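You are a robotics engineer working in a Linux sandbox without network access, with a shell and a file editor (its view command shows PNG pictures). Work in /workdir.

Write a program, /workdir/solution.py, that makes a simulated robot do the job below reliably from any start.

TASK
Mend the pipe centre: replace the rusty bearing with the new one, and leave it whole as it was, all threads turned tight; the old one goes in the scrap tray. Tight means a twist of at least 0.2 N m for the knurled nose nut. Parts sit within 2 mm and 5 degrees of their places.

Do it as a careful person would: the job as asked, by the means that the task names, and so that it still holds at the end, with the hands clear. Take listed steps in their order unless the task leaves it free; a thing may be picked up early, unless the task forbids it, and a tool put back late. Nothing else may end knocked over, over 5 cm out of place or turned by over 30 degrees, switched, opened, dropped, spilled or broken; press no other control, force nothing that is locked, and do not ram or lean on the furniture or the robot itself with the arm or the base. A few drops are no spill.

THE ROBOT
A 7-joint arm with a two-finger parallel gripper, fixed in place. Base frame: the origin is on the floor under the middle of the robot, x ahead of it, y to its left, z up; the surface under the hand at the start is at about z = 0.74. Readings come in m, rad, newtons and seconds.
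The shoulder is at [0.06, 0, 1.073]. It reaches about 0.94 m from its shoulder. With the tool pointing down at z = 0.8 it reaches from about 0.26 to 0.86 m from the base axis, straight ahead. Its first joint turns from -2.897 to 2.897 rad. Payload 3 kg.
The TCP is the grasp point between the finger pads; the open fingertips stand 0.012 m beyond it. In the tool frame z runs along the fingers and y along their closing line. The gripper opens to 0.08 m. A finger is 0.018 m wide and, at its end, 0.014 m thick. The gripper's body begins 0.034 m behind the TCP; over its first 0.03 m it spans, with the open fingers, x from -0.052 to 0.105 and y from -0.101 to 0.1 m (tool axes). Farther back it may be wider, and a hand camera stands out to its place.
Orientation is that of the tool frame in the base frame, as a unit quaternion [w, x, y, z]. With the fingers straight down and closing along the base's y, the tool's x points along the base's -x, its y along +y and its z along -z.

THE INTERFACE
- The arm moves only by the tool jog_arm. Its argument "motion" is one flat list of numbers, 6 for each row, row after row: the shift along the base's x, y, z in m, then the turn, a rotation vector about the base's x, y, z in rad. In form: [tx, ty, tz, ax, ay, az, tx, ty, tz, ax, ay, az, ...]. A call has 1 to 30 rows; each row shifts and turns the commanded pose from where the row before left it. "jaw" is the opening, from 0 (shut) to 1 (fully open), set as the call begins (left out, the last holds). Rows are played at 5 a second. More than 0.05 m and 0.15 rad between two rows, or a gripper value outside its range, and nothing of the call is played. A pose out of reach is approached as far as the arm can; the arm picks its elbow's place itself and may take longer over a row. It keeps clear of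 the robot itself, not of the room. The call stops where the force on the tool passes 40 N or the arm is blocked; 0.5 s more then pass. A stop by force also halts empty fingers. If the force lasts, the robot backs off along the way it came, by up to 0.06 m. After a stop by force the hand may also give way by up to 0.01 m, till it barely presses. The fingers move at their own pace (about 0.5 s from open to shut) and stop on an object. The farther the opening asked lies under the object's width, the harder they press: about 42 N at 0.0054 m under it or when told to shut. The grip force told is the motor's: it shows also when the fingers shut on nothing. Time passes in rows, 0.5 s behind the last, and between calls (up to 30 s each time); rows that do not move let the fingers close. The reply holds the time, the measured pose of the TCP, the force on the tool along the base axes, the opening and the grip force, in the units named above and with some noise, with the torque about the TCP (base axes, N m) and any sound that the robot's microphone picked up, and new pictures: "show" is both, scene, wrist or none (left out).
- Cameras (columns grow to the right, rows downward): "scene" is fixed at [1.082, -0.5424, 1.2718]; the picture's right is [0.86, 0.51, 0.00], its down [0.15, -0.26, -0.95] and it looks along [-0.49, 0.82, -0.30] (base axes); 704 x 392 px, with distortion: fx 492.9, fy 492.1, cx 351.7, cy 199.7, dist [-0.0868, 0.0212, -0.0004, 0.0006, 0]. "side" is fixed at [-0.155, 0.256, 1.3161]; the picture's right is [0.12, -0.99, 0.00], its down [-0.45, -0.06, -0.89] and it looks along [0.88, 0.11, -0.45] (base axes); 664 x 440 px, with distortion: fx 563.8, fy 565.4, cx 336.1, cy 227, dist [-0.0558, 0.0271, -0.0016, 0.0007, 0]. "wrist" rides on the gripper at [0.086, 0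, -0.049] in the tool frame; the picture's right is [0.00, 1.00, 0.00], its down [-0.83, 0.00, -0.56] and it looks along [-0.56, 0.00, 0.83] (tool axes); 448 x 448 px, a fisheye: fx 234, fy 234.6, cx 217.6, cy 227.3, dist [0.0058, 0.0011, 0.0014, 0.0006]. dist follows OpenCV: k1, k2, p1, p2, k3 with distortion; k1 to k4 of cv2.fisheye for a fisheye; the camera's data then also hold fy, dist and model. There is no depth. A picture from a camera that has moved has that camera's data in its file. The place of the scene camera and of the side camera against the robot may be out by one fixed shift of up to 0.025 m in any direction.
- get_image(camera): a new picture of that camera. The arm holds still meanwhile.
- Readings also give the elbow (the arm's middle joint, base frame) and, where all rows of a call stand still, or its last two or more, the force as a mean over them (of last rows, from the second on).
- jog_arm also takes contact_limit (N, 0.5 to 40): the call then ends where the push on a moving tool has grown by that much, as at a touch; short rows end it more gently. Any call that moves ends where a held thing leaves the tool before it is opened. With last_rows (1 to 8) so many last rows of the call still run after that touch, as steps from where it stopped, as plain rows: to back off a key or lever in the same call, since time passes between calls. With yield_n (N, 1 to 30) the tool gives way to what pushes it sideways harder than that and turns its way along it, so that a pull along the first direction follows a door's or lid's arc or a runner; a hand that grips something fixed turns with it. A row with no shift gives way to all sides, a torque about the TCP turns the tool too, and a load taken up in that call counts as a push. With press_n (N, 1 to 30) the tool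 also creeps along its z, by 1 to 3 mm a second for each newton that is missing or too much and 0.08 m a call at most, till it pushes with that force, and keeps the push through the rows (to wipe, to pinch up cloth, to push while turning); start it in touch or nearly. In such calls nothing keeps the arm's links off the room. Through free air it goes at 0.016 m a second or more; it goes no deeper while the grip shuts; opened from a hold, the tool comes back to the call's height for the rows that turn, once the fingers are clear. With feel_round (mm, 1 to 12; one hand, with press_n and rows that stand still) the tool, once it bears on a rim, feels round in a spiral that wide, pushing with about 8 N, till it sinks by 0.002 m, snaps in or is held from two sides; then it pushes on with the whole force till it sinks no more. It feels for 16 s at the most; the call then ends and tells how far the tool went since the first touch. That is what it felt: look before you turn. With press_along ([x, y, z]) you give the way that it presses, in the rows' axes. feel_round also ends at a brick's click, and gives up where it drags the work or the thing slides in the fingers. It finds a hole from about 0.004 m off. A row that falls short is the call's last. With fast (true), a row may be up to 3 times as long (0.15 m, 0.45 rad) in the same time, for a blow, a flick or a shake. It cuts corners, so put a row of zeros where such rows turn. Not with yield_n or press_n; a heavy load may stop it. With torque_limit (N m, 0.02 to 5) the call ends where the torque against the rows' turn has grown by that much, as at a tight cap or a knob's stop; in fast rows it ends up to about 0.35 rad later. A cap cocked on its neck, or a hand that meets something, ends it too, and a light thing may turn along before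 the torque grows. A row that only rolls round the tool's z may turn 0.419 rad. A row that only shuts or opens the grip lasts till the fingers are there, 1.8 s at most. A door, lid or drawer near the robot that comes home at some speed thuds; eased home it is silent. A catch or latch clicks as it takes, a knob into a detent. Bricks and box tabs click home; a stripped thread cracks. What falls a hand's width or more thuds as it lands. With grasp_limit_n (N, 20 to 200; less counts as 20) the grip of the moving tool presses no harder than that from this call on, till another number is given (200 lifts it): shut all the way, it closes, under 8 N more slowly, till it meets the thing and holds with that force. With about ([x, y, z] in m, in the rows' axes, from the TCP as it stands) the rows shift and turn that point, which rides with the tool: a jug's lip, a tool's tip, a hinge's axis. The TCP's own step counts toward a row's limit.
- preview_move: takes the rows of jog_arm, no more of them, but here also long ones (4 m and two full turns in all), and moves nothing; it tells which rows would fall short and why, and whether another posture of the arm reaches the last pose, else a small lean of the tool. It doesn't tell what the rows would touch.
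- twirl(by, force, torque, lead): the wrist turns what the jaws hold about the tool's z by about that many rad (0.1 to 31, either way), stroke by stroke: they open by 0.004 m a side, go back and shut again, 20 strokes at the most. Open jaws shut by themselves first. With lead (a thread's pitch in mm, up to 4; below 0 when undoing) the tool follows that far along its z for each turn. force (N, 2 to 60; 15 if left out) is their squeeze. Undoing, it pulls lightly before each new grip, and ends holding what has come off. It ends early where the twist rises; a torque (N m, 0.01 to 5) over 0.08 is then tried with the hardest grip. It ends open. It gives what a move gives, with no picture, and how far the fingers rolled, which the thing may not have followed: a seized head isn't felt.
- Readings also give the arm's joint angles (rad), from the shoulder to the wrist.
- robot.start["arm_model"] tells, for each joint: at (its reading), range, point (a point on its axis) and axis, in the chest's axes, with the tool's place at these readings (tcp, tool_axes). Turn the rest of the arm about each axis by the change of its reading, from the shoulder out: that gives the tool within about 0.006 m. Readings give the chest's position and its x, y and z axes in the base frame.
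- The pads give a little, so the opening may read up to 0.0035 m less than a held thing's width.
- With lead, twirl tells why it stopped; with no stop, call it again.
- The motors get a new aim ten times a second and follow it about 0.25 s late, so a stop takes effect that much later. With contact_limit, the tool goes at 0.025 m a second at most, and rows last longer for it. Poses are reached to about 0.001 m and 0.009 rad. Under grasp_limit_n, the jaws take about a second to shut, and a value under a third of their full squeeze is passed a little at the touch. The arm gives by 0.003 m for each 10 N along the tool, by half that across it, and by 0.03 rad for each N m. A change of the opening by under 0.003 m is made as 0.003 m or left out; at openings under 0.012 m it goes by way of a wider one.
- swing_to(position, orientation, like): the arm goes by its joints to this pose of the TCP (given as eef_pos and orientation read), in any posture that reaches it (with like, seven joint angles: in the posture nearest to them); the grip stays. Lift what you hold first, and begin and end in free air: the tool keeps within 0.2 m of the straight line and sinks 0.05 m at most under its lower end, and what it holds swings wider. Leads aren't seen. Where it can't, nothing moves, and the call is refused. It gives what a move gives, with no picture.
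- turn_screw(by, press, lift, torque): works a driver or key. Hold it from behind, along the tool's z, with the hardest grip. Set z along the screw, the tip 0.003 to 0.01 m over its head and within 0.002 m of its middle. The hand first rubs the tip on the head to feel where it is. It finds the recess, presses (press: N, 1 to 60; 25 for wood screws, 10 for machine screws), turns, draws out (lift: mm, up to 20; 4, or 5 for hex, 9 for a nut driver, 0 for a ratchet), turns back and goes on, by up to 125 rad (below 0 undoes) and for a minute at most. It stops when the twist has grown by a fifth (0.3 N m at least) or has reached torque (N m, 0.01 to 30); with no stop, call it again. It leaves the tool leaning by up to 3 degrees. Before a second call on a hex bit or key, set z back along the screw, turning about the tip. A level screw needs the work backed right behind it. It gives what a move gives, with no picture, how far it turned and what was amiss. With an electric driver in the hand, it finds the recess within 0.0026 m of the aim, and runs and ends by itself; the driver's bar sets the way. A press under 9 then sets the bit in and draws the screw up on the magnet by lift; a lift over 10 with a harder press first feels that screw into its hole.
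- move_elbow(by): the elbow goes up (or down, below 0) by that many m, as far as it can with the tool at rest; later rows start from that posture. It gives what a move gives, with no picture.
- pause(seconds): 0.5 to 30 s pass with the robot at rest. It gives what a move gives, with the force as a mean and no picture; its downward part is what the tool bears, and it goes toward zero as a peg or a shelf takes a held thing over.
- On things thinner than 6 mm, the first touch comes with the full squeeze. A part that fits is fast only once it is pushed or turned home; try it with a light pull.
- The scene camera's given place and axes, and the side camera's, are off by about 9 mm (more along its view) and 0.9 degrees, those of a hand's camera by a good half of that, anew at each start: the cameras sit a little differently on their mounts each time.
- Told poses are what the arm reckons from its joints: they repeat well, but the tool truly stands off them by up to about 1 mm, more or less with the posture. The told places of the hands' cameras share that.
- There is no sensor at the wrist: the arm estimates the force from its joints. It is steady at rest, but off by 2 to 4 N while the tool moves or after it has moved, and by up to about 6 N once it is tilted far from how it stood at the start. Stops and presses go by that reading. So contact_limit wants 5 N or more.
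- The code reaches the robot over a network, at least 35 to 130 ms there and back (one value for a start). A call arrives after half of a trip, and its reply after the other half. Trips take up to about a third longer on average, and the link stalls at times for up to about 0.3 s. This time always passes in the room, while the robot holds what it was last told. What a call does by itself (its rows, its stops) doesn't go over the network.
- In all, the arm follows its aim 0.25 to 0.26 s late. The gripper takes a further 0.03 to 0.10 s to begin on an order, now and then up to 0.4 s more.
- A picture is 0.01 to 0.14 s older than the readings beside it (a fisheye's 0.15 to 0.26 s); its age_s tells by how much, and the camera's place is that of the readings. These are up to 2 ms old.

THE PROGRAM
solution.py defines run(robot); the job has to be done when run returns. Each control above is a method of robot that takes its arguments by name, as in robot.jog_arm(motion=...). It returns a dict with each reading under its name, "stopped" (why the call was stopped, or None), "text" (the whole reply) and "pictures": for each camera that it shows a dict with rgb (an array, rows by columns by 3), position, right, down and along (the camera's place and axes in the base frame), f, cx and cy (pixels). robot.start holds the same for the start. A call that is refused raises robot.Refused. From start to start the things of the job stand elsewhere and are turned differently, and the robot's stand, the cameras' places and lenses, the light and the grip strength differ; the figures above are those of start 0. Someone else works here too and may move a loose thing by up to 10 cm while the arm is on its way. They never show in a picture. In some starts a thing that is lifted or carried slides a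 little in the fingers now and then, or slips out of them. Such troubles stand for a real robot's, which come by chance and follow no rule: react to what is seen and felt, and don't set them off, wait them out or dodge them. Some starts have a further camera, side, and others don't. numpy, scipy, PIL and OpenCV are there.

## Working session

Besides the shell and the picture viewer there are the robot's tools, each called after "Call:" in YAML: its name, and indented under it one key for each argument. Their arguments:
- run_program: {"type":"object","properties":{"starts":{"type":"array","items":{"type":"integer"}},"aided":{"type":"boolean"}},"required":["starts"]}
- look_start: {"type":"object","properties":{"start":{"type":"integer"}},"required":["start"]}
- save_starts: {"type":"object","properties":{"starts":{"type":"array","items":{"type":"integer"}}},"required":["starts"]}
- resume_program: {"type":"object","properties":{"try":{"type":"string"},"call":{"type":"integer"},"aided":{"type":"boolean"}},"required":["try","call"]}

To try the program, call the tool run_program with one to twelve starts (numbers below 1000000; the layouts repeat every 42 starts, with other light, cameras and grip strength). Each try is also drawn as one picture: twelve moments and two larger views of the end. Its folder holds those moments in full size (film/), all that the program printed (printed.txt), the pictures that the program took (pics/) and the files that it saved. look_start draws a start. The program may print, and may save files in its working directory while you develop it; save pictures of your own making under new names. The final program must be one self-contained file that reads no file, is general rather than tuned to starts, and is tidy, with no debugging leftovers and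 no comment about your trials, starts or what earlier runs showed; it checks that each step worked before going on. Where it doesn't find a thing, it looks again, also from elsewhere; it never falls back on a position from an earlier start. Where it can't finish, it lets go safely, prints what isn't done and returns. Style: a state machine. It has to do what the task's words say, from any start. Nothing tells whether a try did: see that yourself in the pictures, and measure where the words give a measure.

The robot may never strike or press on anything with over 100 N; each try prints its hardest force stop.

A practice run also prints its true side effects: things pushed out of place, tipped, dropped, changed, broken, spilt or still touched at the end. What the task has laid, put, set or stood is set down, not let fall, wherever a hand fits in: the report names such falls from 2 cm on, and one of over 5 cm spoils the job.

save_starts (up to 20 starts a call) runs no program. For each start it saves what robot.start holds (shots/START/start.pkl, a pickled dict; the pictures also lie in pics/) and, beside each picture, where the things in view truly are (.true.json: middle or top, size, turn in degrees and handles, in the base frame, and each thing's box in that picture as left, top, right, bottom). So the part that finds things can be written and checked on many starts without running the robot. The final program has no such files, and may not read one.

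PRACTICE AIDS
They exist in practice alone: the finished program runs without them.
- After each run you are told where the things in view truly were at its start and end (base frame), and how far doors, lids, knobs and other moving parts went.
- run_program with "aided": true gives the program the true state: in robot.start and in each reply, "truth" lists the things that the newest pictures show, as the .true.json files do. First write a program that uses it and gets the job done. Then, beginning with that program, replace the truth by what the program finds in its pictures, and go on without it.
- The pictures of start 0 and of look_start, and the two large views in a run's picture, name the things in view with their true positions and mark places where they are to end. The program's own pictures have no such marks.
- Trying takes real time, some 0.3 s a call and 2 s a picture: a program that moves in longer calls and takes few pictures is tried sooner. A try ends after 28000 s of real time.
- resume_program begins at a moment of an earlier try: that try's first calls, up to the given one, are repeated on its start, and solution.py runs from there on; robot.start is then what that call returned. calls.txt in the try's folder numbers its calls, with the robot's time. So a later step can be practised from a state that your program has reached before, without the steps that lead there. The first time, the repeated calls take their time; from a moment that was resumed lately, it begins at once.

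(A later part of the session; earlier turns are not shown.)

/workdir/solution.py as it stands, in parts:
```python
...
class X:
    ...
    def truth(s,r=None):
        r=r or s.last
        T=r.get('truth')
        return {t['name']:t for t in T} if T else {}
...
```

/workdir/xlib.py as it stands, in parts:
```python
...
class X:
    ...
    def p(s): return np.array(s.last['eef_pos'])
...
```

View /workdir/pics/m.png

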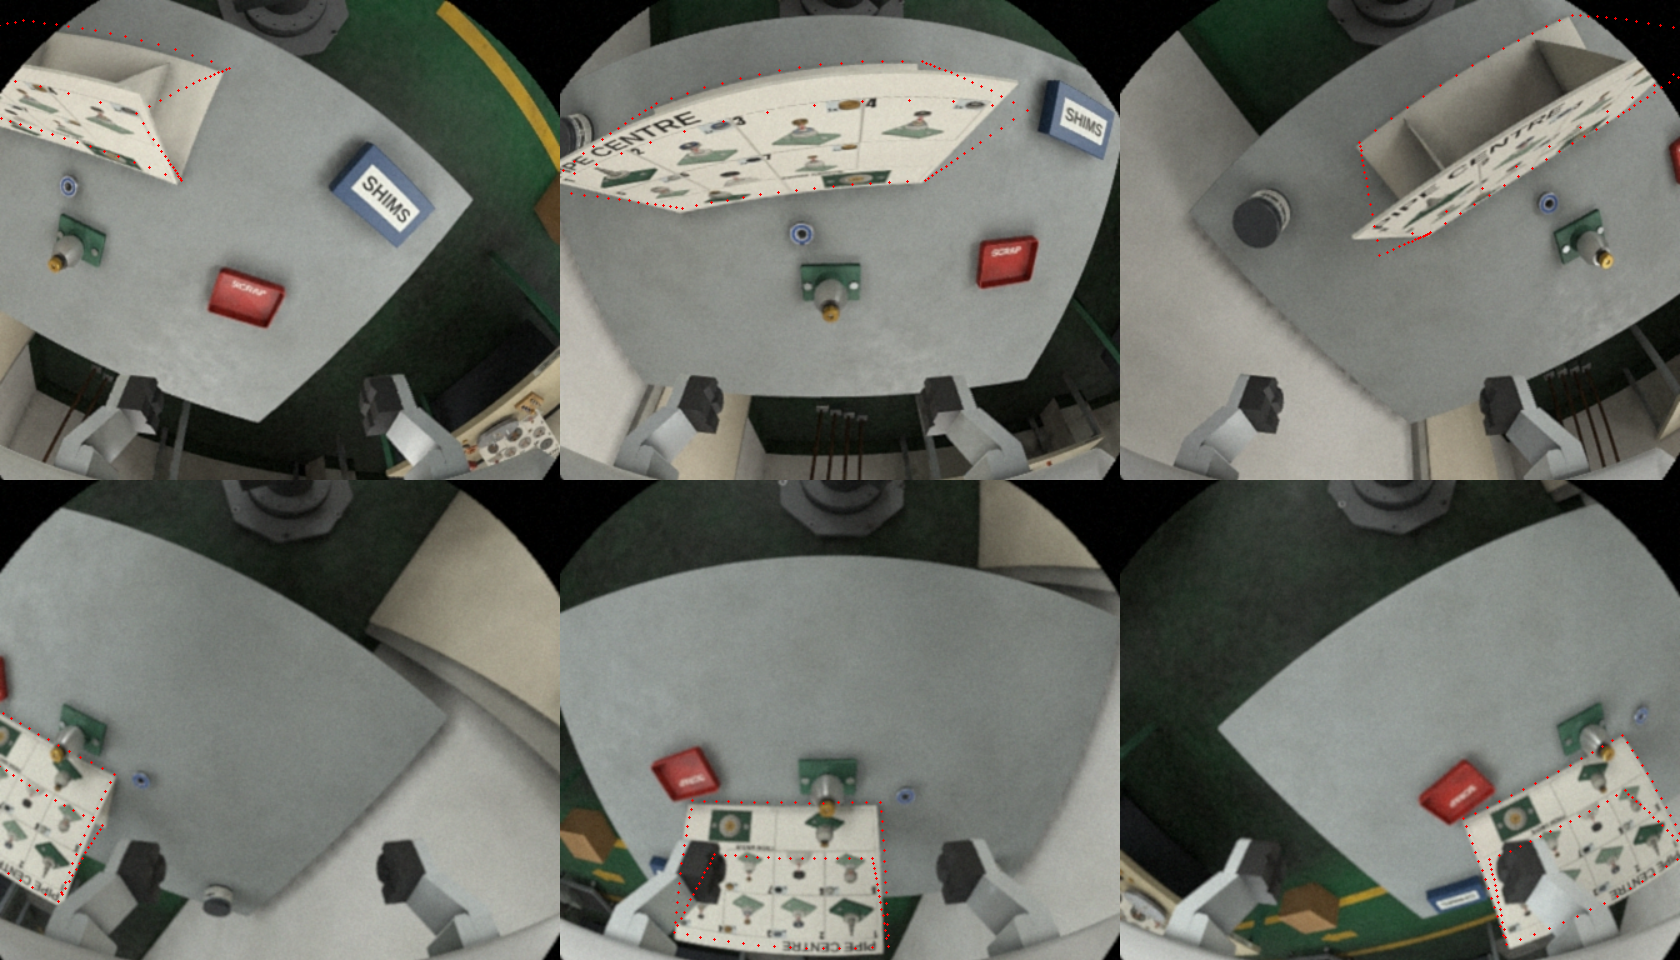

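```bash
mkdir -p /workdir/src && cd /workdir && cat > src/a_head.py <<'E'
"""Mend the pipe centre: swap its rusty bearing for the new one.

A state machine takes the nut, collar, cone, small bearing and spacer off the spindle and parks them on the table,
puts the rusty bearing in the scrap tray, builds the centre up again round the new bearing and tightens the nut.
Things are found with the wrist camera; the spindle's axis and the seat of each part are checked by touch.
"""
from collections import Counter
from typing import NamedTuple

import cv2
import numpy as np
from scipy.optimize import least_squares
from scipy.spatial.transform import Rotation

# ---------------------------------------------------------------- the work (metres, newtons, radians)

TABLE = 0.74
SPINDLE_TIP = 0.1005          # over the table
PITCH = 0.00125
THREAD = 0.0075               # the nut's travel from loose to home
PLATE_SIZE = (0.100, 0.076, 0.014)
TRAY_SIZE = (0.130, 0.100, 0.025)
TRAY_FLOOR = 0.004
LEAFLET_SIZE = (0.420, 0.193, 0.265)
LEAFLET_RIDGE = 0.045         # how far its top edge stands behind its middle


class Part(NamedTuple):
    name: str
    radius: float
    height: float
    seat: float               # its foot over the table, when it is home on the spindle
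    hold: float               # the TCP over its foot, when it is gripped
    push: float               # the force that seats it


NUT = Part("nose nut", 0.013, 0.012, 0.092, 0.0142, 6)
COLLAR = Part("collar", 0.014, 0.008, 0.084, 0.0138, 10)
CONE = Part("cone", 0.029, 0.041, 0.042, 0.0265, 20)
SMALL = Part("small bearing", 0.016, 0.010, 0.068, 0.0142, 32)
SPACER = Part("spacer", 0.013, 0.012, 0.056, 0.0142, 10)
RUSTY = Part("rusty bearing", 0.020, 0.012, 0.044, 0.0142, 32)
NEW = Part("new bearing", 0.020, 0.012, 0.044, 0.0160, 32)
STACK = (NUT, COLLAR, CONE, SMALL, SPACER)

# ---------------------------------------------------------------- the robot

FINGERTIP = 0.0123            # beyond the TCP
PALM = 0.034                  # behind the TCP
FULL_OPENING = 0.08
GIVE = 0.00042                # of the arm, for each newton
UPPER_ARM, FOREARM, WRIST_OFFSET, WRIST_TO_TCP = 0.3266, 0.3928, 0.088, 0.207
ROLL_RANGE = (-3.2, 1.5)      # of the last joint, as far as the elbow stays up
UP = np.array([0.0, 0.0, 1.0])
DOWN = np.diag([-1.0, 1.0, -1.0])


def heading(angle):
    return np.array([np.cos(angle), np.sin(angle)])


def turn(axis, angle):
    return Rotation.from_euler(axis, angle).as_matrix()


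def point(xy, z):
    return np.array([xy[0], xy[1], z], float)


def span(a, b):
    """The level distance between two points."""
    return float(np.hypot(a[0] - b[0], a[1] - b[1]))


class Pose(NamedTuple):
    """The TCP, the hand's turn about the vertical (not wrapped) and its tilt, camera side up, about the jaws' line."""
    p: np.ndarray
    yaw: float
    tilt: float = 0.0

    @property
    def rot(self):
        return turn("z", self.yaw) @ DOWN @ turn("y", self.tilt)

    def at(self, z):
        return self._replace(p=point(self.p, z))

    def raised(self, dz):
        return self.at(self.p[2] + dz)

    def turned(self, angle):
        return self._replace(yaw=self.yaw + angle)

    def towards(self, other, share):
        return Pose(*(a + share * (b - a) for a, b in zip(self, other)))


class Trouble(Exception):
    """A step did not work; the state machine decides what to try next."""


class Dropped(Trouble):
    """The held part has left the fingers."""


E
cat > src/b_arm.py <<'E'
# ---------------------------------------------------------------- moving the arm


class Arm:
    """Turns poses into rows for jog_arm and keeps track of the commanded pose, the aim."""

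    def __init__(self, robot):
        self.robot = robot
        self.reading = robot.start
        self.held = None
        q = self.reading["joint angles"]
        self.aim = Pose(self.position, q[0] + q[2] - q[6])
        self.take_aim_from_reading()

    @property
    def position(self):
        return np.array(self.reading["eef_pos"], float)

    @property
    def rot(self):
        return Rotation.from_quat(np.roll(self.reading["orientation"], -1)).as_matrix()

    @property
    def pose(self):
        rot = self.rot
        yaw = np.arctan2(-rot[0, 1], rot[1, 1])
        yaw += 2 * np.pi * np.round((self.aim.yaw - yaw) / (2 * np.pi))
        return Pose(self.position, yaw, np.arcsin(rot[2, 0]))

    @property
    def force(self):
        return np.array(self.reading.get("mean force", self.reading["ft_force"]), float)

    @property
    def twist(self):
        return self.reading["wrist_torque"][2]

    @property
    def opening(self):
        return self.reading["width"]

    def take_aim_from_reading(self):
        self.aim, self.aim_rot = self.pose, self.rot

    def jog(self, rows, **options):
        """Plays the rows; tells why they were stopped, if they were."""
        self.reading = self.robot.jog_arm(motion=[float(v) for v in np.ravel(rows)], **options)
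        stopped = self.reading["stopped"]
        if stopped and "row's line" in stopped:
            self.aim = self.aim.at(self.position[2])
        elif stopped or "press_n" in options:
            self.take_aim_from_reading()
        if self.held and (self.opening < 0.6 * 2 * self.held.radius or "left the tool" in (stopped or "")):
            self.held = None
            raise Dropped("it slipped out of the fingers")
        return stopped

    def move(self, goal, pace=0.04, swing=0.13, settle=0, **options):
        """Goes straight to the goal, by at most pace and swing for each row, then stands still for settle rows."""
        start = self.aim
        slack = Rotation.from_matrix(self.aim_rot @ start.rot.T).as_rotvec()
        angle = np.hypot(goal.yaw - start.yaw, goal.tilt - start.tilt) + np.linalg.norm(slack)
        count = int(np.ceil(max(np.linalg.norm(goal.p - start.p) / pace, angle / swing, 1)))
        shares = list(np.arange(1, count + 1) / count) + [1.0] * settle
        for first in range(0, len(shares), 30):
            rows = []
            for share in shares[first:first + 30]:
                pose = start.towards(goal, share)
                rot = Rotation.from_rotvec(slack * (1 - share)).as_matrix() @ pose.rot
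                rows.append([*(pose.p - self.aim.p), *Rotation.from_matrix(rot @ self.aim_rot.T).as_rotvec()])
                self.aim, self.aim_rot = pose, rot
            stopped = self.jog(np.round(rows, 7), **options)
            if stopped:
                return stopped
        return None

    def go(self, goal, **options):
        """A move through free air."""
        stopped = self.move(goal, **options)
        if stopped:
            raise Trouble(f"a move was stopped: {stopped}")

    def roll(self, angle, rise=0.0, swing=0.4, **options):
        """Turns the upright hand about its own axis."""
        count = int(np.ceil(abs(angle) / swing))
        row = np.array([0, 0, rise, 0, 0, angle]) / count
        self.aim, self.aim_rot = self.aim.turned(angle).raised(rise), turn("z", angle) @ self.aim_rot
        return self.jog([row] * count, **options)

    def rest(self, rows=2, **options):
        return self.jog(np.zeros((rows, 6)), **options)

    def trim(self, share=0.7):
        """In free air: takes the following error into the aim, so that the next move makes up for it."""
        lean = Rotation.from_matrix(self.rot @ self.aim_rot.T).as_rotvec()
        self.aim = self.aim._replace(p=self.aim.p + share * (self.position - self.aim.p))
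        self.aim_rot = Rotation.from_rotvec(share * lean).as_matrix() @ self.aim_rot

    def open(self, width):
        self.held = None
        self.rest(1, jaw=min(width / FULL_OPENING, 1.0))

    def grip(self, part):
        """Shuts the jaws and checks by their opening that they hold the part."""
        self.rest(1, jaw=0.0)
        self.rest(1)
        if not -0.004 < self.opening - 2 * part.radius < 0.0015:
            raise Trouble(f"the jaws shut to {1000 * self.opening:.0f} mm, which is not the {part.name}")
        self.held = part

    def lower(self, z, limit=8):
        """Goes down gently to z or till something is in the way; tells how far above z it ended."""
        for _ in range(4):
            before = self.position[2]
            stopped = self.move(self.aim.at(z), pace=0.004, contact_limit=limit)
            if not stopped or self.position[2] > before - 0.001:
                break
        return self.position[2] - z

    def press(self, force, floor=-np.inf):
        """Pushes down step by step, shedding side loads, till it sinks no more under the force or is at the floor."""
        firm = 0
        for _ in range(40):
            z = self.position[2]
            step = np.clip((force - self.force[2]) * GIVE, 0.0, min(0.003, max(z - floor, 0.0007)))
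            aside = np.clip(self.force[:2] * GIVE / 2, -0.001, 0.001) if self.force[2] > 4 else np.zeros(2)
            self.move(self.aim._replace(p=self.aim.p + [*aside, -step]), settle=2)
            firm = firm + 1 if self.force[2] > force - 2.5 and z - self.position[2] < 0.0003 else 0
            if firm == 2 or self.position[2] < floor + 0.0004:
                break
        return self.position[2]

    def relax(self):
        """Brings the aim back to where the hand is, so that it pushes on nothing."""
        self.move(self.aim._replace(p=self.position))

    def look(self):
        """A wrist picture taken at rest."""
        self.rest(1, show="wrist")
        return self.reading["pictures"]["wrist"]


E
cat > src/c_plan.py <<'E'
# ---------------------------------------------------------------- keeping clear of things


class Place(NamedTuple):
    """Where a thing stands on the table."""
    xy: np.ndarray
    yaw: float

    def to_base(self, points):
        return points @ turn("z", self.yaw).T + point(self.xy, TABLE)


def lattice(*sides):
    """Points that fill a box, given as (from, to, count) for each axis."""
    return np.stack(np.meshgrid(*(np.linspace(*side) for side in sides)), -1).reshape(-1, len(sides))


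def disc(xy, radius, z):
    rim = heading(np.linspace(0, 2 * np.pi, 16, endpoint=False)).T * radius
    return np.c_[np.vstack([rim, rim / 2, [0, 0]]) + xy, np.full(33, z)]


def leaflet_points():
    width, depth, height = LEAFLET_SIZE
    x, side, up = lattice((-width / 2, width / 2, 29), (-depth / 2, depth / 2, 2), (0, 1, 20)).T
    return np.c_[x, side + up * (LEAFLET_RIDGE - side), up * height]


def hand_boxes(opening, held):
    """The hand as boxes in the tool frame, each from one corner to the other; the fingers come first."""
    tips, roots = opening / 2 + 0.016, opening / 2 + 0.027
    load = held.radius if held else 0.0105
    return np.array([[(-load, -tips, -0.008), (load, tips, held.hold if held else FINGERTIP)],
                     [(-0.0105, -roots, -PALM), (0.0105, roots, -0.008)],
                     [(-0.032, -0.103, -0.105), (0.032, 0.103, -PALM)],
                     [(0.03, -0.022, -0.095), (0.105, 0.022, -PALM)],
                     [(-0.052, -0.03, -0.1), (-0.03, 0.03, -0.045)]])


def distance_to_rod(points, a, b):
    share = np.clip((points - a) @ (b - a) / np.dot(b - a, b - a), 0, 1)
    return np.linalg.norm(points - a - share[:, None] * (b - a), axis=1).min()


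class Planner:
    """Picks postures and ways that are within reach and clear of the things on the table."""
    AMPLE = 0.025

    def __init__(self, start):
        self.shoulder = np.array(start["chest position"]) + start["arm_model"]["point"][1]

    def bearing(self, p):
        return float(np.arctan2(p[1] - self.shoulder[1], p[0] - self.shoulder[0]))

    def polar(self, bearing, distance, z):
        return point(self.shoulder[:2] + distance * heading(bearing), z)

    def posture(self, pose):
        """With the elbow up: the elbow, the wrist, and the reach to spare."""
        axis = pose.rot[:, 2]
        head = pose.p - WRIST_TO_TCP * axis
        along = point(heading(self.bearing(head)), 0)
        for _ in range(3):
            across = along - (along @ axis) * axis
            wrist = head - WRIST_OFFSET * across / np.linalg.norm(across)
            out, rise = span(wrist, self.shoulder), wrist[2] - self.shoulder[2]
            far = np.hypot(out, rise)
            bend = np.arccos(np.clip((UPPER_ARM ** 2 + far ** 2 - FOREARM ** 2) / (2 * UPPER_ARM * far), -1, 1))
            slope = np.arctan2(rise, out) + bend
            elbow = self.polar(self.bearing(wrist), UPPER_ARM * np.cos(slope),
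                               self.shoulder[2] + UPPER_ARM * np.sin(slope))
            along = (wrist - elbow) / np.linalg.norm(wrist - elbow) + 0.2 * UP
        return elbow, wrist, UPPER_ARM + FOREARM - far

    def reaches(self, pose):
        return self.posture(pose)[2] > 0.003

    def clearance(self, pose, obstacles, opening, held=None):
        """The least gap between the robot and the obstacles or the table, counted up to AMPLE."""
        elbow, wrist, spare = self.posture(pose)
        if spare < 0.003:
            return spare - 0.05
        rot, boxes = pose.rot, hand_boxes(opening, held)
        middles, halves = boxes.mean(1), (boxes[:, 1] - boxes[:, 0]) / 2
        lowest = pose.p[2] + middles[2:] @ rot[2] - halves[2:] @ np.abs(rot[2])
        local = (obstacles - pose.p) @ rot
        outside = np.abs(local[np.linalg.norm(local, axis=1) < 0.2] - middles[:, None]) - halves[:, None]
        gaps = np.linalg.norm(np.maximum(outside, 0), axis=2) + np.minimum(outside.max(2), 0)
        axis = rot[:, 2]
        return min(self.AMPLE, gaps.min(initial=1.0), 2 * (lowest.min() - TABLE),
                   distance_to_rod(obstacles, pose.p - 0.14 * axis, pose.p - 0.22 * axis) - 0.07,
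                   distance_to_rod(obstacles, wrist, pose.p - WRIST_TO_TCP * axis) - 0.08,
                   distance_to_rod(obstacles, elbow, wrist) - 0.075)

    def yaws(self, xy, step=np.pi / 12):
        """The turns that the hand can have over a place."""
        return self.bearing(xy) - np.arange(np.ceil(ROLL_RANGE[0] / step), ROLL_RANGE[1] / step) * step

    def best(self, choices, obstacles, opening, yaw, held=None):
        """Of the choices, each a list of poses, the one that is clear, upright and near the given yaw; or None."""
        def merit(poses):
            gap = min(self.clearance(pose, obstacles, opening, held) for pose in poses)
            roll = self.bearing(poses[0].p) - poses[0].yaw
            strain = max(0.0, abs(roll - np.mean(ROLL_RANGE)) - 1.6)
            spare = min(self.posture(poses[0])[2], 0.01)
            worth = gap + spare - 0.012 * abs(poses[0].tilt) - 0.003 * strain - 0.001 * abs(poses[0].yaw - yaw)
            return worth if gap > 0.002 else -np.inf

        merits = [merit(poses) for poses in choices]
        return choices[int(np.argmax(merits))] if merits and max(merits) > -np.inf else None

    def within_reach(self, pose):
        """The pose, drawn towards the shoulder as far as needed."""
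        while not self.reaches(pose):
            pose = pose._replace(p=pose.p - 0.005 * point(heading(self.bearing(pose.p)), 0))
        return pose

    def way(self, start, goal, obstacles, opening, held):
        """Poses that lead to the goal: up, across and down, at the least height that is clear."""
        def gap(poses):
            gaps = [self.AMPLE]
            for a, b in zip(poses, poses[1:]):
                count = int(np.linalg.norm(b.p - a.p) / 0.015 + abs(b.yaw - a.yaw) / 0.15) + 3
                gaps += [self.clearance(a.towards(b, s), obstacles, opening, held) for s in np.linspace(0, 1, count)]
            return min(gaps)

        enough = min(0.012, gap([start, start]) - 0.002, gap([goal, goal]) - 0.002)
        ways, top = [], max(start.p[2], goal.p[2])
        for z in [top] + [z for z in TABLE + np.array([0.16, 0.21, 0.27, 0.34, 0.41]) if z > top]:
            over_start, over_goal = self.within_reach(start.at(z)), self.within_reach(goal.at(z))
            middle = over_start.towards(over_goal, 0.5)
            inside = middle._replace(p=self.polar(self.bearing(middle.p), span(middle.p, self.shoulder) - 0.06, z))
            for between in ([], [self.within_reach(middle)], [self.within_reach(inside)]):
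                poses = [start, over_start, *between, over_goal, goal]
                ways.append((gap(poses), poses[1:]))
                if ways[-1][0] >= enough:
                    return ways[-1][1]
        return max(ways, key=lambda way: way[0])[1]


E
```

```text
(no output)
```

```bash
cd /workdir && ls -la src && wc -l src/*
```

```text
total 28
drwxr-xr-x 2 agent agent 4096 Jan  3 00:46 .
drwxr-xr-x 7 agent agent 4096 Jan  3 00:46 ..
-rw-r--r-- 1 agent agent 3405 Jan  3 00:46 a_head.py
-rw-r--r-- 1 agent agent 6027 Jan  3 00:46 b_arm.py
-rw-r--r-- 1 agent agent 6930 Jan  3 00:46 c_plan.py
  105 src/a_head.py
  142 src/b_arm.py
  140 src/c_plan.py
  387 total
```

```bash
cd /workdir && cat > src/e_job.py <<'E'
# ---------------------------------------------------------------- the job

BUILD = (NEW, SPACER, SMALL, CONE, COLLAR, NUT)
HOVER = TABLE + 0.135         # the TCP height for looking and carrying
STROKE = (-1.25, 2.85)        # the hand's turn at the ends of a stroke on the nut, from the arm's bearing
TIGHT = 0.45                  # N m
ATTEMPTS = 6


def room_for(part):
    """An opening that goes round the part with ease."""
    return min(2 * part.radius + 0.022, FULL_OPENING)


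class Job:
    """The state machine: each state is a method that does one step, checks it and returns the next state."""

    def __init__(self, robot):
        self.arm = Arm(robot)
        self.planner = Planner(robot.start)
        self.eyes = Eyes()
        self.plate = self.tray = self.leaflet = None
        self.spindle = None
        self.level = TABLE                    # the table top, as the arm feels it
        self.mounted = [RUSTY, *BUILD[1:]]    # on the spindle, from the bottom up
        self.proud = 0.0                      # how far the topmost of them stands above its seat
        self.lying = {}                       # the parts on the table, with their places
        self.lost = None
        self.part = NUT
        self.foot, self.grip_tilt = np.zeros(3), 0.0    # of the held part, in the tool frame
        self.axis_lines = []
        self.threaded, self.scrapped, self.tight = True, False, False
        self.failures = Counter()

    def run(self):
        state = self.survey
        while state:
            try:
                state = state()
            except (Trouble, self.arm.robot.Refused) as trouble:
                print(f"{state.__name__}, {self.part.name}: {trouble}")
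                if isinstance(trouble, Dropped):
                    self.lost = self.part
                self.failures[state.__name__, self.part] += 1
                if state == self.give_up:
                    break
                state = self.back_off if self.failures[state.__name__, self.part] < ATTEMPTS else self.give_up
        self.report()

    def report(self):
        left = [] if self.scrapped else ["the rusty bearing is not in the scrap tray"]
        left += [f"the {part.name} is not in its place" for part in BUILD if part not in self.mounted]
        left += [] if self.tight or (self.threaded and not self.scrapped) else ["the nose nut is not tight"]
        print("Not done: " + "; ".join(left) if left else "Done: the pipe centre is mended.")

    # ------------------------------------------------------------ what the states share

    def obstacles(self, but=None):
        """Points on all that stands on the table; but names a part, or the spindle, to leave out."""
        clouds = [np.array([[0.0, 0.0, -1.0]])]
        if self.leaflet:
            clouds.append(self.leaflet.to_base(leaflet_points()))
        if self.tray:
            length, width, height = TRAY_SIZE
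            rim = lattice((-length / 2, length / 2, 14), (-width / 2, width / 2, 11), (height, height, 1))
            clouds.append(self.tray.to_base(rim[(np.abs(rim[:, :2]) > (length / 2 - 0.001, width / 2 - 0.001)).any(1)]))
        if self.plate:
            length, width, height = PLATE_SIZE
            clouds.append(self.plate.to_base(lattice((-length / 2, length / 2, 11), (-width / 2, width / 2, 9),
                                                     (height, height, 1))))
        if self.spindle is not None and but != "spindle":
            clouds += [disc(self.spindle, 0.025, TABLE + 0.02), disc(self.spindle, 0.025, TABLE + NEW.seat)]
            clouds += [disc(self.spindle, 0.0085, TABLE + z) for z in (0.055, SMALL.seat)]
            clouds += [disc(self.spindle, 0.005, TABLE + z) for z in (COLLAR.seat, SPINDLE_TIP)]
            clouds += [disc(self.spindle, part.radius, TABLE + part.seat + part.height) for part in self.mounted]
        clouds += [disc(xy, part.radius, TABLE + part.height) for part, xy in self.lying.items() if part != but]
        return np.vstack(clouds + [self.eyes.clutter()])

    def choose(self, choices, opening, but=None):
        return self.planner.best(choices, self.obstacles(but), opening, self.arm.aim.yaw, self.arm.held)

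    def travel(self, goal):
        arm = self.arm
        for pose in self.planner.way(arm.aim, goal, self.obstacles(), arm.opening, arm.held):
            if np.linalg.norm(pose.p - arm.aim.p) + abs(pose.yaw - arm.aim.yaw) + abs(pose.tilt - arm.aim.tilt) > 1e-4:
                arm.go(pose, pace=0.03 if arm.held else 0.045)
        arm.trim()

    def above(self, pose, z):
        return self.planner.within_reach(pose.at(z))

    def descend(self, pose, last=0.012):
        """Down to the pose with open jaws, the last of the way gently."""
        self.arm.go(pose.raised(last), pace=0.02)
        if self.arm.lower(pose.p[2], limit=10) > 0.003:
            raise Trouble("something is in the way of the fingers")

    def take_hold(self, part, foot):
        """Grips the part and notes where its foot is in the hand."""
        self.arm.grip(part)
        self.foot = self.arm.rot.T @ (foot - self.arm.position) * (1, 0, 1)
        self.grip_tilt = self.arm.aim.tilt
        self.lying.pop(part, None)

    def placing(self, xy, z, yaw):
        """The pose that has the held part upright with its foot at this point."""
        pose = Pose(np.zeros(3), yaw, self.grip_tilt)
        return pose._replace(p=point(xy, z) - pose.rot @ self.foot)

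    def over_spindle(self, z, opening):
        """An upright pose on the spindle's axis."""
        poses = self.choose([[Pose(point(self.spindle, z), yaw)] for yaw in self.planner.yaws(self.spindle)],
                            opening, but="spindle")
        if not poses:
            raise Trouble("the spindle cannot be reached")
        return poses[0]

    def note_axis(self):
        """Jaws that are shut on the nut have the spindle's axis in their middle plane; several such planes fix it."""
        normal = self.arm.rot[:2, 1]
        self.axis_lines.append([*normal, normal @ self.arm.position[:2]])
        lines = np.array(self.axis_lines[-8:])
        prior = 0.05 * np.c_[np.eye(2), self.spindle]
        lines = np.vstack([lines, prior])
        self.spindle = np.linalg.lstsq(lines[:, :2], lines[:, 2], rcond=None)[0]

    def feel_top(self, start, lowest, force, opening):
        """Sets the fingertips down on both sides of the spindle; tells the height of what they meet."""
        arm = self.arm
        arm.go(Pose(point(self.spindle, max(start + FINGERTIP, arm.aim.p[2])), arm.aim.yaw))
        arm.open(opening)
        arm.go(arm.aim.at(start + FINGERTIP), pace=0.02)
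        arm.lower(lowest + FINGERTIP - 0.003)
        top = arm.press(force, floor=lowest + FINGERTIP - 0.002) - FINGERTIP
        arm.go(Pose(point(self.spindle, top + FINGERTIP + 0.006), arm.aim.yaw), pace=0.01)
        return top

    def set_down(self, pose):
        """Lowers the held part till it stands, and lets go; tells where it stands."""
        arm, part = self.arm, self.arm.held
        arm.go(pose.raised(0.018), pace=0.02)
        if arm.lower(pose.p[2] - 0.005) < 0.0015:
            raise Trouble("there is nothing to stand it on")
        arm.relax()
        xy = (arm.position + arm.rot @ self.foot)[:2]
        arm.open(room_for(part))
        return xy

    def free_spot(self, part):
        """A place on the bare table near the spindle, where the hand can turn all round."""
        spots = lattice((-0.34, 0.34, 35), (-0.34, 0.34, 35)) + self.spindle
        spots = [xy for xy in spots if 0.42 < span(xy, self.planner.shoulder) < 0.77 and span(xy, self.spindle) > 0.15
                 and all(span(xy, other) > (0.14 if {part, near} & {CONE, NEW} else 0.095)
                         for near, other in self.lying.items())
                 and span(xy, self.tray.xy) > 0.14 and self.eyes.bare_radius(xy) > 0.06]
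        spots.sort(key=lambda xy: span(xy, self.spindle) + max(0.0, 0.12 - self.eyes.bare_radius(xy)))
        obstacles = self.obstacles()
        for margin, share in ((0.015, 1.0), (0.008, 0.7)):
            for xy in spots:
                gaps = [self.planner.clearance(Pose(point(xy, TABLE + part.hold), yaw), obstacles, room_for(part))
                        for yaw in self.planner.yaws(xy, np.pi / 6)]
                if np.mean(np.array(gaps) > margin) >= share:
                    return xy
        raise Trouble("there is no room on the table")

    def look_at(self, xy, z=HOVER, yaw=None):
        """A picture from over the place, or from as near to that as the arm gets."""
        yaws = self.planner.yaws(xy) if yaw is None else [yaw]
        for height in (z, z + 0.05, z + 0.12, z + 0.25):
            poses = self.choose([[self.above(Pose(point(xy, 0), yaw), height)] for yaw in yaws], FULL_OPENING)
            if poses:
                self.travel(poses[0])
                break
        return self.arm.look()

    # ------------------------------------------------------------ states: finding things

    def survey(self):
        arm, planner = self.arm, self.planner
        arm.open(FULL_OPENING)
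        arm.go(arm.aim.at(TABLE + 0.41))
        bearings = [-0.4, 0.35, 1.1]
        if planner.bearing(arm.position) > 0.35:
            bearings.reverse()
        for bearing in bearings:
            arm.go(Pose(planner.polar(bearing, 0.5, TABLE + 0.41), bearing))
            self.eyes.add_overview(arm.look())
        self.plate = self.eyes.find_plate()
        bearing = planner.bearing(self.plate.xy)
        arm.go(Pose(planner.polar(bearing, min(span(self.plate.xy, planner.shoulder), 0.72), TABLE + 0.38), bearing))
        self.eyes.add_overview(arm.look())
        self.plate, self.tray, self.leaflet = self.eyes.find_plate(), self.eyes.find_tray(), self.eyes.find_leaflet()
        self.spindle = self.plate.xy
        self.lying[NEW] = self.eyes.find_new_bearing()
        return self.measure

    def measure(self):
        """Finds the spindle's axis from close by, and the height of the nut by touch."""
        arm, top = self.arm, NUT.seat + NUT.height
        bearing = self.planner.bearing(self.spindle)
        views = []
        for height, yaw in ((0.12, 0.0), (0.045, 0.0), (0.045, 2.6), (0.045, 1.2), (0.045, STROKE[0])):
            self.travel(self.above(Pose(point(self.spindle, 0), bearing + yaw), TABLE + top + height))
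            views.append(arm.look())
        self.spindle = self.eyes.calibrate(views, self.spindle)
        felt = self.feel_top(TABLE + top + 0.012, TABLE + top - 0.004, 8, 0.014)
        if abs(felt - top - TABLE) > 0.004:
            raise Trouble("the nut is not where it was seen")
        self.level = felt - top
        return self.decide

    def decide(self):
        if self.level == TABLE:
            return self.survey
        if self.lost:
            self.part = self.lost
            return self.search
        if self.arm.held:
            return self.scrap if self.part == RUSTY else self.fit if self.scrapped else self.park
        if not self.scrapped:
            self.part = RUSTY if RUSTY in self.lying else self.mounted[-1]
            return self.fetch if RUSTY in self.lying else self.unscrew if self.threaded else self.take_off
        if self.mounted and self.mounted[-1] == NUT:
            return self.screw_down
        if self.proud:
            return self.seat
        self.part = BUILD[len(self.mounted)]
        return self.fetch

    def search(self):
        """Finds a part that has slipped from the fingers, on the spindle or on the table."""
        arm, part = self.arm, self.part
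        last = arm.position
        arm.open(FULL_OPENING)
        arm.go(arm.aim.at(max(arm.aim.p[2], HOVER)), pace=0.02)
        xy = self.eyes.find_part(part, self.look_at(last[:2], HOVER + 0.05), last[:2], 0.3)
        if xy is not None and span(xy, self.spindle) > 0.02:
            self.lying[part], self.lost = xy, None
            return self.decide
        if span(last, self.spindle) < 0.05:
            self.travel(self.over_spindle(HOVER, 0.021))
            seat = self.level + part.seat
            top = self.feel_top(self.level + SPINDLE_TIP + part.height + 0.004, seat + part.height, 6, 0.021)
            if top > seat + part.height - 0.0012:
                self.mounted.append(part)
                self.proud, self.lost = max(top - seat - part.height, 0.0001), None
                return self.decide
        raise Trouble("it is nowhere to be seen")

    # ------------------------------------------------------------ states: taking the centre apart

    def unscrew(self):
        """Turns the nut off, stroke by stroke, with a light pull after each."""
        arm, bearing = self.arm, self.planner.bearing(self.spindle)
        angle = STROKE[1] - STROKE[0]
        lead = PITCH * angle / (2 * np.pi)
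        for _ in range(16):
            foot = self.level + NUT.seat + self.proud
            start = Pose(point(self.spindle, foot + NUT.hold), bearing + STROKE[0])
            arm.open(room_for(NUT))
            if span(arm.aim.p, start.p) > 0.005:
                self.travel(start.at(HOVER))
            arm.roll(start.yaw - arm.aim.yaw or 1e-6)
            arm.trim()
            arm.go(start, pace=0.01)
            self.take_hold(NUT, point(self.spindle, foot))
            self.note_axis()
            if arm.roll(angle, rise=lead):
                raise Trouble("the stroke was stopped")
            self.note_axis()
            self.proud = min(self.proud + lead, THREAD)
            if self.proud > THREAD - 3 * lead and self.comes_away():
                self.threaded = False
                return self.lift_off
        raise Trouble("the nut does not come off")

    def comes_away(self):
        """Tries the held nut with a light pull."""
        arm = self.arm
        pose, before = arm.aim, arm.position[2]
        arm.go(pose.raised(0.003))
        if arm.position[2] - before > 0.002:
            return True
        arm.go(pose)
        return False

    def take_off(self):
        arm, part = self.arm, self.part
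        foot = point(self.spindle, self.level + part.seat + self.proud)
        if part.seat + self.proud + part.hold < SPINDLE_TIP - PALM + 0.001:
            pose = self.slanted_grip(foot)
        else:
            pose = self.over_spindle(foot[2] + part.hold, room_for(part))
        arm.open(room_for(part))
        self.travel(pose.raised(max(self.level + SPINDLE_TIP + 0.03 - pose.p[2], 0.03)))
        self.descend(pose)
        self.take_hold(part, foot)
        return self.lift_off

    def slanted_grip(self, foot):
        """The lowest bearing sits too deep for the upright hand: the palm would meet the spindle's tip."""
        choices = []
        for yaw in self.planner.yaws(foot):
            pose = Pose(np.zeros(3), yaw, np.radians(30))
            pose = pose._replace(p=foot + 0.005 * UP - pose.rot @ (0.003, 0, 0.009))
            choices.append([pose, pose.raised(0.075)])
        poses = self.choose(choices, room_for(self.part), but="spindle")
        if not poses:
            raise Trouble("the bearing cannot be reached")
        return poses[0]

    def lift_off(self):
        """Draws the gripped part straight up off the spindle."""
        arm, part = self.arm, self.part
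        rise = SPINDLE_TIP - part.seat - self.proud + 0.016
        self.mounted.pop()
        self.proud = 0.0
        arm.go(arm.aim.raised(min(rise, 0.024)), pace=0.003)
        if rise > 0.024:
            arm.go(arm.aim.raised(rise - 0.024), pace=0.008)
        return self.scrap if part == RUSTY else self.park

    def park(self):
        arm, part = self.arm, self.part
        spot = self.free_spot(part)
        poses = [self.placing(spot, self.level, yaw) for yaw in self.planner.yaws(spot)]
        poses = self.choose([[pose, pose.at(HOVER)] for pose in poses], room_for(part))
        if not poses:
            raise Trouble("the parking place cannot be reached")
        self.travel(poses[1])
        arm.look()
        self.lying[part] = self.set_down(poses[0])
        arm.go(arm.aim.at(HOVER))
        arm.look()
        return self.decide

    def scrap(self):
        arm = self.arm
        self.tray = self.eyes.find_tray(self.look_at(self.tray.xy, HOVER + 0.06))
        inward = -heading(self.planner.bearing(self.tray.xy))
        poses = None
        for shift in (0.0, 0.015):
            choices = []
            for yaw in self.planner.yaws(self.tray.xy):
                for tilt in np.radians([-15, 0, 10, 20, 30]):
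                    pose = Pose(np.zeros(3), yaw, tilt)
                    slant = tilt - self.grip_tilt
                    foot = point(self.tray.xy + shift * inward, self.level + TRAY_FLOOR + RUSTY.radius * abs(np.sin(slant)))
                    pose = pose._replace(p=foot - pose.rot @ self.foot)
                    if abs(slant) < 0.6:
                        choices.append([pose, self.above(pose, HOVER)])
            poses = poses or self.choose(choices, 2 * RUSTY.radius + 0.01)
        if not poses:
            raise Trouble("the tray cannot be reached")
        self.travel(poses[1])
        self.set_down(poses[0])
        arm.go(poses[0].raised(0.03), pace=0.02)
        arm.go(poses[1])
        arm.look()
        self.scrapped = True
        return self.decide

    # ------------------------------------------------------------ states: building it up

    def fetch(self):
        """Picks a part off the table. Two grips, a quarter turn apart, centre it in the jaws."""
        arm, part = self.arm, self.part
        arm.open(FULL_OPENING)
        xy = self.eyes.find_part(part, self.look_at(self.lying[part]), self.lying[part], 0.13)
        if xy is None:
            self.lost = part
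            del self.lying[part]
            return self.search
        moved = span(xy, self.lying[part])
        self.lying[part] = xy
        if moved > 0.03:
            return self.fetch
        opening, yaws = room_for(part), self.planner.yaws(xy)
        grips = [Pose(point(xy, self.level + part.hold), yaw) for yaw in yaws]
        poses = self.choose([[grip.turned(share * side) for share in (0, 0.25, 0.5, 0.75, 1)] + [grip.at(HOVER)]
                             for grip in grips for side in (np.pi / 2, -np.pi / 2)
                             if yaws.min() <= grip.yaw + side <= yaws.max()], opening, but=part)
        if not poses:
            return self.fetch_awkward
        arm.open(opening)
        self.travel(poses[-1])
        self.descend(poses[0])
        arm.grip(part)
        normal = arm.rot[:2, 1]
        xy = xy + normal * (normal @ (arm.position[:2] - xy))
        arm.open(opening)
        arm.roll(poses[4].yaw - poses[0].yaw)
        self.take_hold(part, point(xy, self.level))
        arm.go(arm.aim.at(self.level + SPINDLE_TIP + part.hold + 0.016), pace=0.02)
        return self.decide

    def fetch_awkward(self):
        """Picks up a part that lies far off or hemmed in, with any slant of the hand, to park it in the open."""
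        arm, part = self.arm, self.part
        xy, opening = self.lying[part], 2 * part.radius + 0.018
        choices = []
        for yaw in self.planner.yaws(xy):
            for tilt in np.radians(np.arange(-15, 46, 5)):
                pose = Pose(np.zeros(3), yaw, tilt)
                corner = pose.rot @ (-0.009 * np.sign(tilt), 0, FINGERTIP)
                tip = pose.rot @ (-0.004 * tilt, 0, FINGERTIP)
                pose = pose._replace(p=point(xy - tip[:2], self.level + part.hold - FINGERTIP - corner[2]))
                choices.append([pose, self.above(pose, pose.p[2] + 0.03), self.above(pose, HOVER)])
        poses = self.choose(choices, opening, but=part)
        if not poses:
            raise Trouble("it lies where the hand cannot get at it")
        arm.open(opening)
        self.travel(poses[2])
        arm.go(poses[1], pace=0.02)
        self.descend(poses[0])
        self.take_hold(part, point(xy, self.level))
        arm.go(poses[1], pace=0.01)
        arm.go(poses[2], pace=0.02)
        return self.scrap if part == RUSTY else self.park

    def fit(self):
        """Threads the held part on the spindle and pushes it down as far as the hand can follow."""
        arm, part = self.arm, self.part
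        seat = self.level + part.seat + (THREAD - 0.002 if part == NUT else 0.0)
        yaw = self.over_spindle(seat + part.hold, room_for(part)).yaw
        if part == NUT:
            yaw = self.planner.bearing(self.spindle) + STROKE[1]
        entry = self.placing(self.spindle, self.level + SPINDLE_TIP + 0.004, yaw)
        floor = max(self.placing(self.spindle, seat, yaw).p[2], self.level + SPINDLE_TIP - PALM + 0.003)
        self.travel(entry.raised(0.012))
        arm.look()
        arm.go(entry.raised(0.005))
        arm.trim()
        arm.go(entry)
        short = arm.lower(floor - 0.001)
        if short > 0.004:
            arm.rest(3, press_n=9, feel_round=3)
        if part == NUT:
            return self.start_nut
        arm.press(part.push, floor)
        self.proud = max(arm.position[2] + (arm.rot @ self.foot)[2] - seat, 0.0001)
        arm.relax()
        arm.open(room_for(part))
        self.mounted.append(part)
        return self.seat

    def seat(self):
        """Presses the topmost part home with the fingertips and checks its height."""
        part = self.part = self.mounted[-1]
        home = self.level + part.seat + part.height
        top = self.feel_top(home + self.proud + 0.006, home, part.push, 0.022 if part == NEW else 0.016)
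        if abs(top - home) > 0.0013:
            self.proud = top - home
            raise Trouble(f"it stands {1000 * self.proud:.1f} mm above its seat")
        self.proud = 0.0
        self.arm.go(self.arm.aim.at(HOVER))
        return self.decide

    def start_nut(self):
        """Turns the nut on to the thread under a light push, and tries it with a pull."""
        arm = self.arm
        angle = STROKE[1] - STROKE[0]
        arm.press(NUT.push)
        arm.roll(-angle, rise=-PITCH * angle / (2 * np.pi), swing=0.25, torque_limit=0.3)
        arm.relax()
        if self.comes_away():
            raise Trouble("the thread has not caught")
        self.mounted.append(NUT)
        self.threaded, self.proud = True, THREAD - PITCH * angle / (2 * np.pi)
        return self.screw_down

    def screw_down(self):
        arm, bearing = self.arm, self.planner.bearing(self.spindle)
        angle = STROKE[1] - STROKE[0]
        lead = PITCH * angle / (2 * np.pi)
        for _ in range(16):
            foot = self.level + NUT.seat + self.proud
            start = Pose(point(self.spindle, foot + NUT.hold), bearing + STROKE[1])
            arm.open(room_for(NUT))
            arm.roll(start.yaw - arm.aim.yaw or 1e-6)
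            arm.trim()
            arm.go(start, pace=0.01)
            self.take_hold(NUT, point(self.spindle, foot))
            stopped = arm.roll(-angle, rise=-lead, swing=0.15, torque_limit=0.15)
            self.proud = max(self.proud - lead * (start.yaw - arm.aim.yaw) / angle, 0.0)
            if stopped:
                return self.tighten
        raise Trouble("the nut does not come home")

    def tighten(self):
        arm = self.arm
        arm.open(room_for(NUT))
        arm.roll(self.planner.bearing(self.spindle) + 1.6 - arm.aim.yaw)
        arm.roll(-0.1)
        arm.rest(3)
        zero = arm.twist
        arm.grip(NUT)
        for _ in range(40):
            arm.roll(-0.03)
            arm.rest(2)
            if arm.twist - zero > TIGHT:
                break
        else:
            raise Trouble("the nut does not get tight")
        arm.open(room_for(NUT))
        home = self.level + NUT.seat + NUT.height
        top = self.feel_top(home + 0.008, home, 8, 0.014)
        if abs(top - home) > 0.001:
            raise Trouble(f"the nut is tight {1000 * (top - home):.1f} mm above its seat")
        self.tight = True
        return self.finish

    # ------------------------------------------------------------ states: ends and troubles

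    def finish(self):
        self.arm.go(self.above(self.arm.aim, HOVER + 0.06))
        self.arm.open(FULL_OPENING)
        return None

    def back_off(self):
        """After a trouble: lets go of what is on the spindle, and draws the hand up."""
        arm = self.arm
        if not arm.held or self.part in self.mounted:
            arm.open(min(max(arm.opening + 0.02, room_for(self.part)), FULL_OPENING))
        arm.go(self.above(arm.aim, max(arm.aim.p[2], HOVER + 0.01)), pace=0.01)
        return self.decide

    def give_up(self):
        """Sets down what is held and takes the hand away."""
        self.back_off()
        if self.arm.held:
            self.park()
        return self.finish()


def run(robot):
    Job(robot).run()
E
cat > src/dev.py <<'E'


# ================================================================ development only
import pickle, traceback, time
class Tap:
    def __init__(s, robot):
        s.r=robot; s.start=robot.start; s.Refused=robot.Refused; s.n=0; s.f=open('log.txt','w'); s.pics=[]; s.truth={}; s.job=None; s.note_truth(robot.start)
    def note_truth(s,r):
        for t in r.get('truth') or []: s.truth[t['name']]=t
    def w(s,*a): print(*a,file=s.f,flush=True)
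    def jog_arm(s,**k):
        import sys
        fr=sys._getframe(1); names=[]
        while fr and fr.f_code.co_name!='run': names.append(fr.f_code.co_name); fr=fr.f_back
        names=[n for n in names[::-1] if n not in('jog','move','go')]
        m=np.reshape(k['motion'],(-1,6)); o={a:b for a,b in k.items() if a!='motion'}
        r=s.r.jog_arm(**k); s.n+=1; s.note_truth(r)
        arm=s.job.arm; old=arm.reading; arm.reading=r; P=arm.pose; F=arm.force; arm.reading=old
        e=(P.p-arm.aim.p)*1000
        extra=[l for l in r['text'].split('\n') if not l.startswith(('clock','eef_pos','orientation','ft_force','wrist_torque','width','finger_force','joint angles','elbow','chest','truth','joints allow','stopped','mean force','stops so far'))]
        s.w(f"{s.n} t{r['clock']:.0f} {'.'.join(names)}[{s.job.part.name.split()[0]}] n{len(m)} p{P.p[0]:.4f},{P.p[1]:.4f},{P.p[2]:.4f} e{e[0]:.1f},{e[1]:.1f},{e[2]:.1f} y{P.yaw:.3f}({P.yaw-arm.aim.yaw:+.3f}) t{P.tilt:.3f} F{F[0]:.0f},{F[1]:.0f},{F[2]:.1f} T{r['wrist_torque'][2]:.2f} w{1000*r['width']:.1f} g{r['finger_force']:.0f} q3{r['joint angles'][2]:+.1f}",o or '',(r['stopped'] or ''),*extra)
        if r.get('pictures'):
            s.pics.append(dict(n=s.n,state=names,part=s.job.part.name,pic=r['pictures']['wrist'],truth=r.get('truth'),pos=r['eef_pos'],ori=r['orientation'],width=r['width'],held=arm.held and arm.held.name,lying={p.name:v for p,v in s.job.lying.items()},spindle=s.job.spindle))
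        return r
TRUE={NUT:'knurled nose nut',COLLAR:'retaining collar',CONE:'centre cone',SMALL:'small front bearing',SPACER:'bearing spacer',RUSTY:'rusty bearing',NEW:'new bearing'}
class TrueEyes:
    def __init__(s,tap): s.t=tap; s.rng=np.random.default_rng(1)
    def place(s,n):
        t=s.t.truth.get(n)
        return t and Place(np.array((t.get('centre') or t['top'])[:2]),np.radians(t['yaw']))
    def add_overview(s,p): pass
    def find_plate(s): return s.place('centre cone')
    def find_tray(s,p=None): return s.place('centre scrap')
    def find_leaflet(s): return s.place('leaflet')
    def find_new_bearing(s): return s.place('new bearing').xy
    def calibrate(s,v,xy): return s.place('knurled nose nut').xy+s.rng.normal(0,.0007,2)
    def clutter(s): return np.zeros((0,3))
    def bare_radius(s,xy):
        t=s.place('shim case')
        return min(.2,span(t.xy,xy)-.09) if t else .2
    def find_part(s,part,pic,near,within):
        t=s.place(TRUE[part]); s.t.w('   truth',s.t.truth.get(TRUE[part]))
        return t.xy+s.rng.normal(0,.001,2) if t and span(t.xy,near)<within else None
if 'Eyes' not in globals():
    class Eyes: pass
def run(robot):
    tap=Tap(robot); job=Job(tap); tap.job=job
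    if USE_TRUTH: job.eyes=TrueEyes(tap)
    import builtins
    def pr(*a,**k): builtins.print(f'#{tap.n}',*[str(x)[:150] for x in a]); tap.w('###',*a)
    globals()['print']=pr
    try:
        DEV_HOOK(job,tap)
        job.run()
    except Exception: builtins.print(traceback.format_exc()[-900:]); tap.w(traceback.format_exc())
    finally:
        tap.w('spindle',job.spindle,'level',job.level)
        for p in tap.pics: p['pic']=dict(p['pic'],rgb=cv2.imencode('.png',p['pic']['rgb'])[1])
        pickle.dump(tap.pics,open('pics.pkl','wb'))
def DEV_HOOK(job,tap): pass
E
cat > build.sh <<'E'
#!/bin/bash
# build.sh final | dev | truth [hook.py]
cd /workdir
cat src/a_head.py src/b_arm.py src/c_plan.py $(ls src/d_*.py 2>/dev/null) src/e_job.py > solution.py
if [ "$1" != final ]; then
  cat src/dev.py >> solution.py
  [ "$1" = truth ] && echo "USE_TRUTH=True" >> solution.py || echo "USE_TRUTH=False" >> solution.py
  [ -n "$2" ] && cat $2 >> solution.py
fi
python3 -c "import ast;ast.parse(open('solution.py').read())" && wc -l solution.py
E
chmod +x build.sh && ./build.sh truth
cat > fake.py <<'E'
"""Offline dry run of the planner with a perfect fake arm (no contacts): prints chosen poses for the hard layouts."""
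import pickle,sys,numpy as np,time
exec(open('solution.py').read())
np.set_printoptions(precision=3,suppress=True)
for st in map(int,sys.argv[1:]):
    L=pickle.load(open(f'runs/011_start{st}/log.pkl','rb'))
    class R: start=pickle.load(open(f'shots/{st}/start.pkl','rb')); Refused=KeyError
    class T: truth={t['name']:t for *_,r in L for t in r.get('truth') or []}
    job=Job(R); e=job.eyes=TrueEyes(T)
    job.plate,job.tray,job.leaflet=e.find_plate(),e.find_tray(),e.find_leaflet(); job.spindle=job.plate.xy; job.lying[NEW]=e.find_new_bearing()
    pl=job.planner; az=pl.bearing(job.spindle); t0=time.time()
    ob=job.obstacles('spindle')
    print(st,'nut sweep gap %.3f'%min(pl.clearance(Pose(point(job.spindle,.846),az+y),ob,.048) for y in np.linspace(*STROKE,20)),end=' ')
    for p in STACK:
        job.mounted.pop(); job.lying[p]=job.free_spot(p); print('%.2f/%.2f'%(span(job.lying[p],job.spindle),span(job.lying[p],pl.shoulder)),end=' ')
    job.part=RUSTY; g=job.slanted_grip(point(job.spindle,.784)); print('rusty yaw %.2f'%(g.yaw-az),end=' '); job.mounted.pop()
    xy=job.lying[NEW]; part=NEW; opening=.058; choices=[]
    for yaw in pl.yaws(xy):
        for tilt in np.radians(np.arange(-15,46,5)):
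            pose=Pose(np.zeros(3),yaw,tilt); corner=pose.rot@(-0.009*np.sign(tilt),0,FINGERTIP); tip=pose.rot@(-0.004*tilt,0,FINGERTIP)
            pose=pose._replace(p=point(xy-tip[:2],.74+part.hold-FINGERTIP-corner[2])); choices.append([pose,job.above(pose,pose.p[2]+.03),job.above(pose,HOVER)])
    b=job.choose(choices,opening,but=NEW)
    print('new',b and ('yaw %.2f tilt %.0f gap %s spare %.3f'%(b[0].yaw-pl.bearing(xy),np.degrees(b[0].tilt),np.array([pl.clearance(q,job.obstacles(NEW),opening) for q in b]),pl.posture(b[0])[2])),'%.1fs'%(time.time()-t0))
E
python3 fake.py 1 4 7 10 12 16 26 30 31 33 36 37
```

```text
985 solution.py
1 nut sweep gap 0.025 0.15/0.51 0.15/0.52 0.16/0.66 0.20/0.53 0.23/0.42 rusty yaw -0.79 new yaw 2.62 tilt 40 gap [0.024 0.025 0.025] spare 0.003 1.4s
4 nut sweep gap 0.025 0.15/0.61 0.15/0.71 0.16/0.64 0.22/0.61 0.23/0.52 rusty yaw 2.09 new yaw -0.79 tilt -10 gap [0.025 0.025 0.025] spare 0.013 0.8s
7 nut sweep gap 0.025 0.15/0.67 0.35/0.61 0.16/0.72 Traceback (most recent call last):
  File "/workdir/fake.py", line 15, in <module>
    job.mounted.pop(); job.lying[p]=job.free_spot(p); print('%.2f/%.2f'%(span(job.lying[p],job.spindle),span(job.lying[p],pl.shoulder)),end=' ')
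                                    ~~~~~~~~~~~~~^^^
  File "<string>", line 551, in free_spot
Trouble: there is no room on the table
```

```bash
cd /workdir && python3 - <<'E'
import re
s=open('src/e_job.py').read()
old=s[s.index("    def free_spot(self, part):"):s.index("    def look_at(")]
new='''    def free_spot(self, part):
        """A place on the bare table near the spindle, where the hand can turn round; cramped only if it must be."""
        spots = [xy for xy in lattice((-0.44, 0.44, 45), (-0.44, 0.44, 45)) + self.spindle
                 if 0.42 < span(xy, self.planner.shoulder) < 0.785 and span(xy, self.spindle) > 0.14
                 and self.eyes.bare_radius(xy) > 0.055]
        spots.sort(key=lambda xy: span(xy, self.spindle) + max(0.0, 0.12 - self.eyes.bare_radius(xy)))
        obstacles = self.obstacles()
        for within, apart, wide_apart, margin, share in ((0.3, 0.095, 0.14, 0.015, 1.0), (0.7, 0.08, 0.1, 0.005, 0.7)):
            for xy in spots:
                if span(xy, self.spindle) > within or span(xy, self.tray.xy) < 0.13 or any(
                        span(xy, other) < (wide_apart if {part, near} & {CONE, NEW} else apart)
                        for near, other in self.lying.items()):
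                    continue
                gaps = [self.planner.clearance(Pose(point(xy, TABLE + part.hold), yaw), obstacles, room_for(part))
                        for yaw in self.planner.yaws(xy, np.pi / 6)]
                if np.mean(np.array(gaps) > margin) >= share:
                    return xy
        raise Trouble("there is no room on the table")

'''
open('src/e_job.py','w').write(s.replace(old,new))
E
./build.sh truth; python3 fake.py 7 10 12 16 26 30 31 33 36 37
```

```text
987 solution.py
7 nut sweep gap 0.025 0.15/0.67 0.14/0.73 0.20/0.77 0.33/0.61 0.24/0.67 rusty yaw 1.31 new yaw 0.79 tilt 15 gap [0.02  0.025 0.025] spare 0.140 5.0s
10 nut sweep gap 0.025 0.38/0.52 0.42/0.76 0.45/0.43 0.47/0.73 Traceback (most recent call last):
  File "/workdir/fake.py", line 15, in <module>
    job.mounted.pop(); job.lying[p]=job.free_spot(p); print('%.2f/%.2f'%(span(job.lying[p],job.spindle),span(job.lying[p],pl.shoulder)),end=' ')
                                    ~~~~~~~~~~~~~^^^
  File "<string>", line 553, in free_spot
Trouble: there is no room on the table
```

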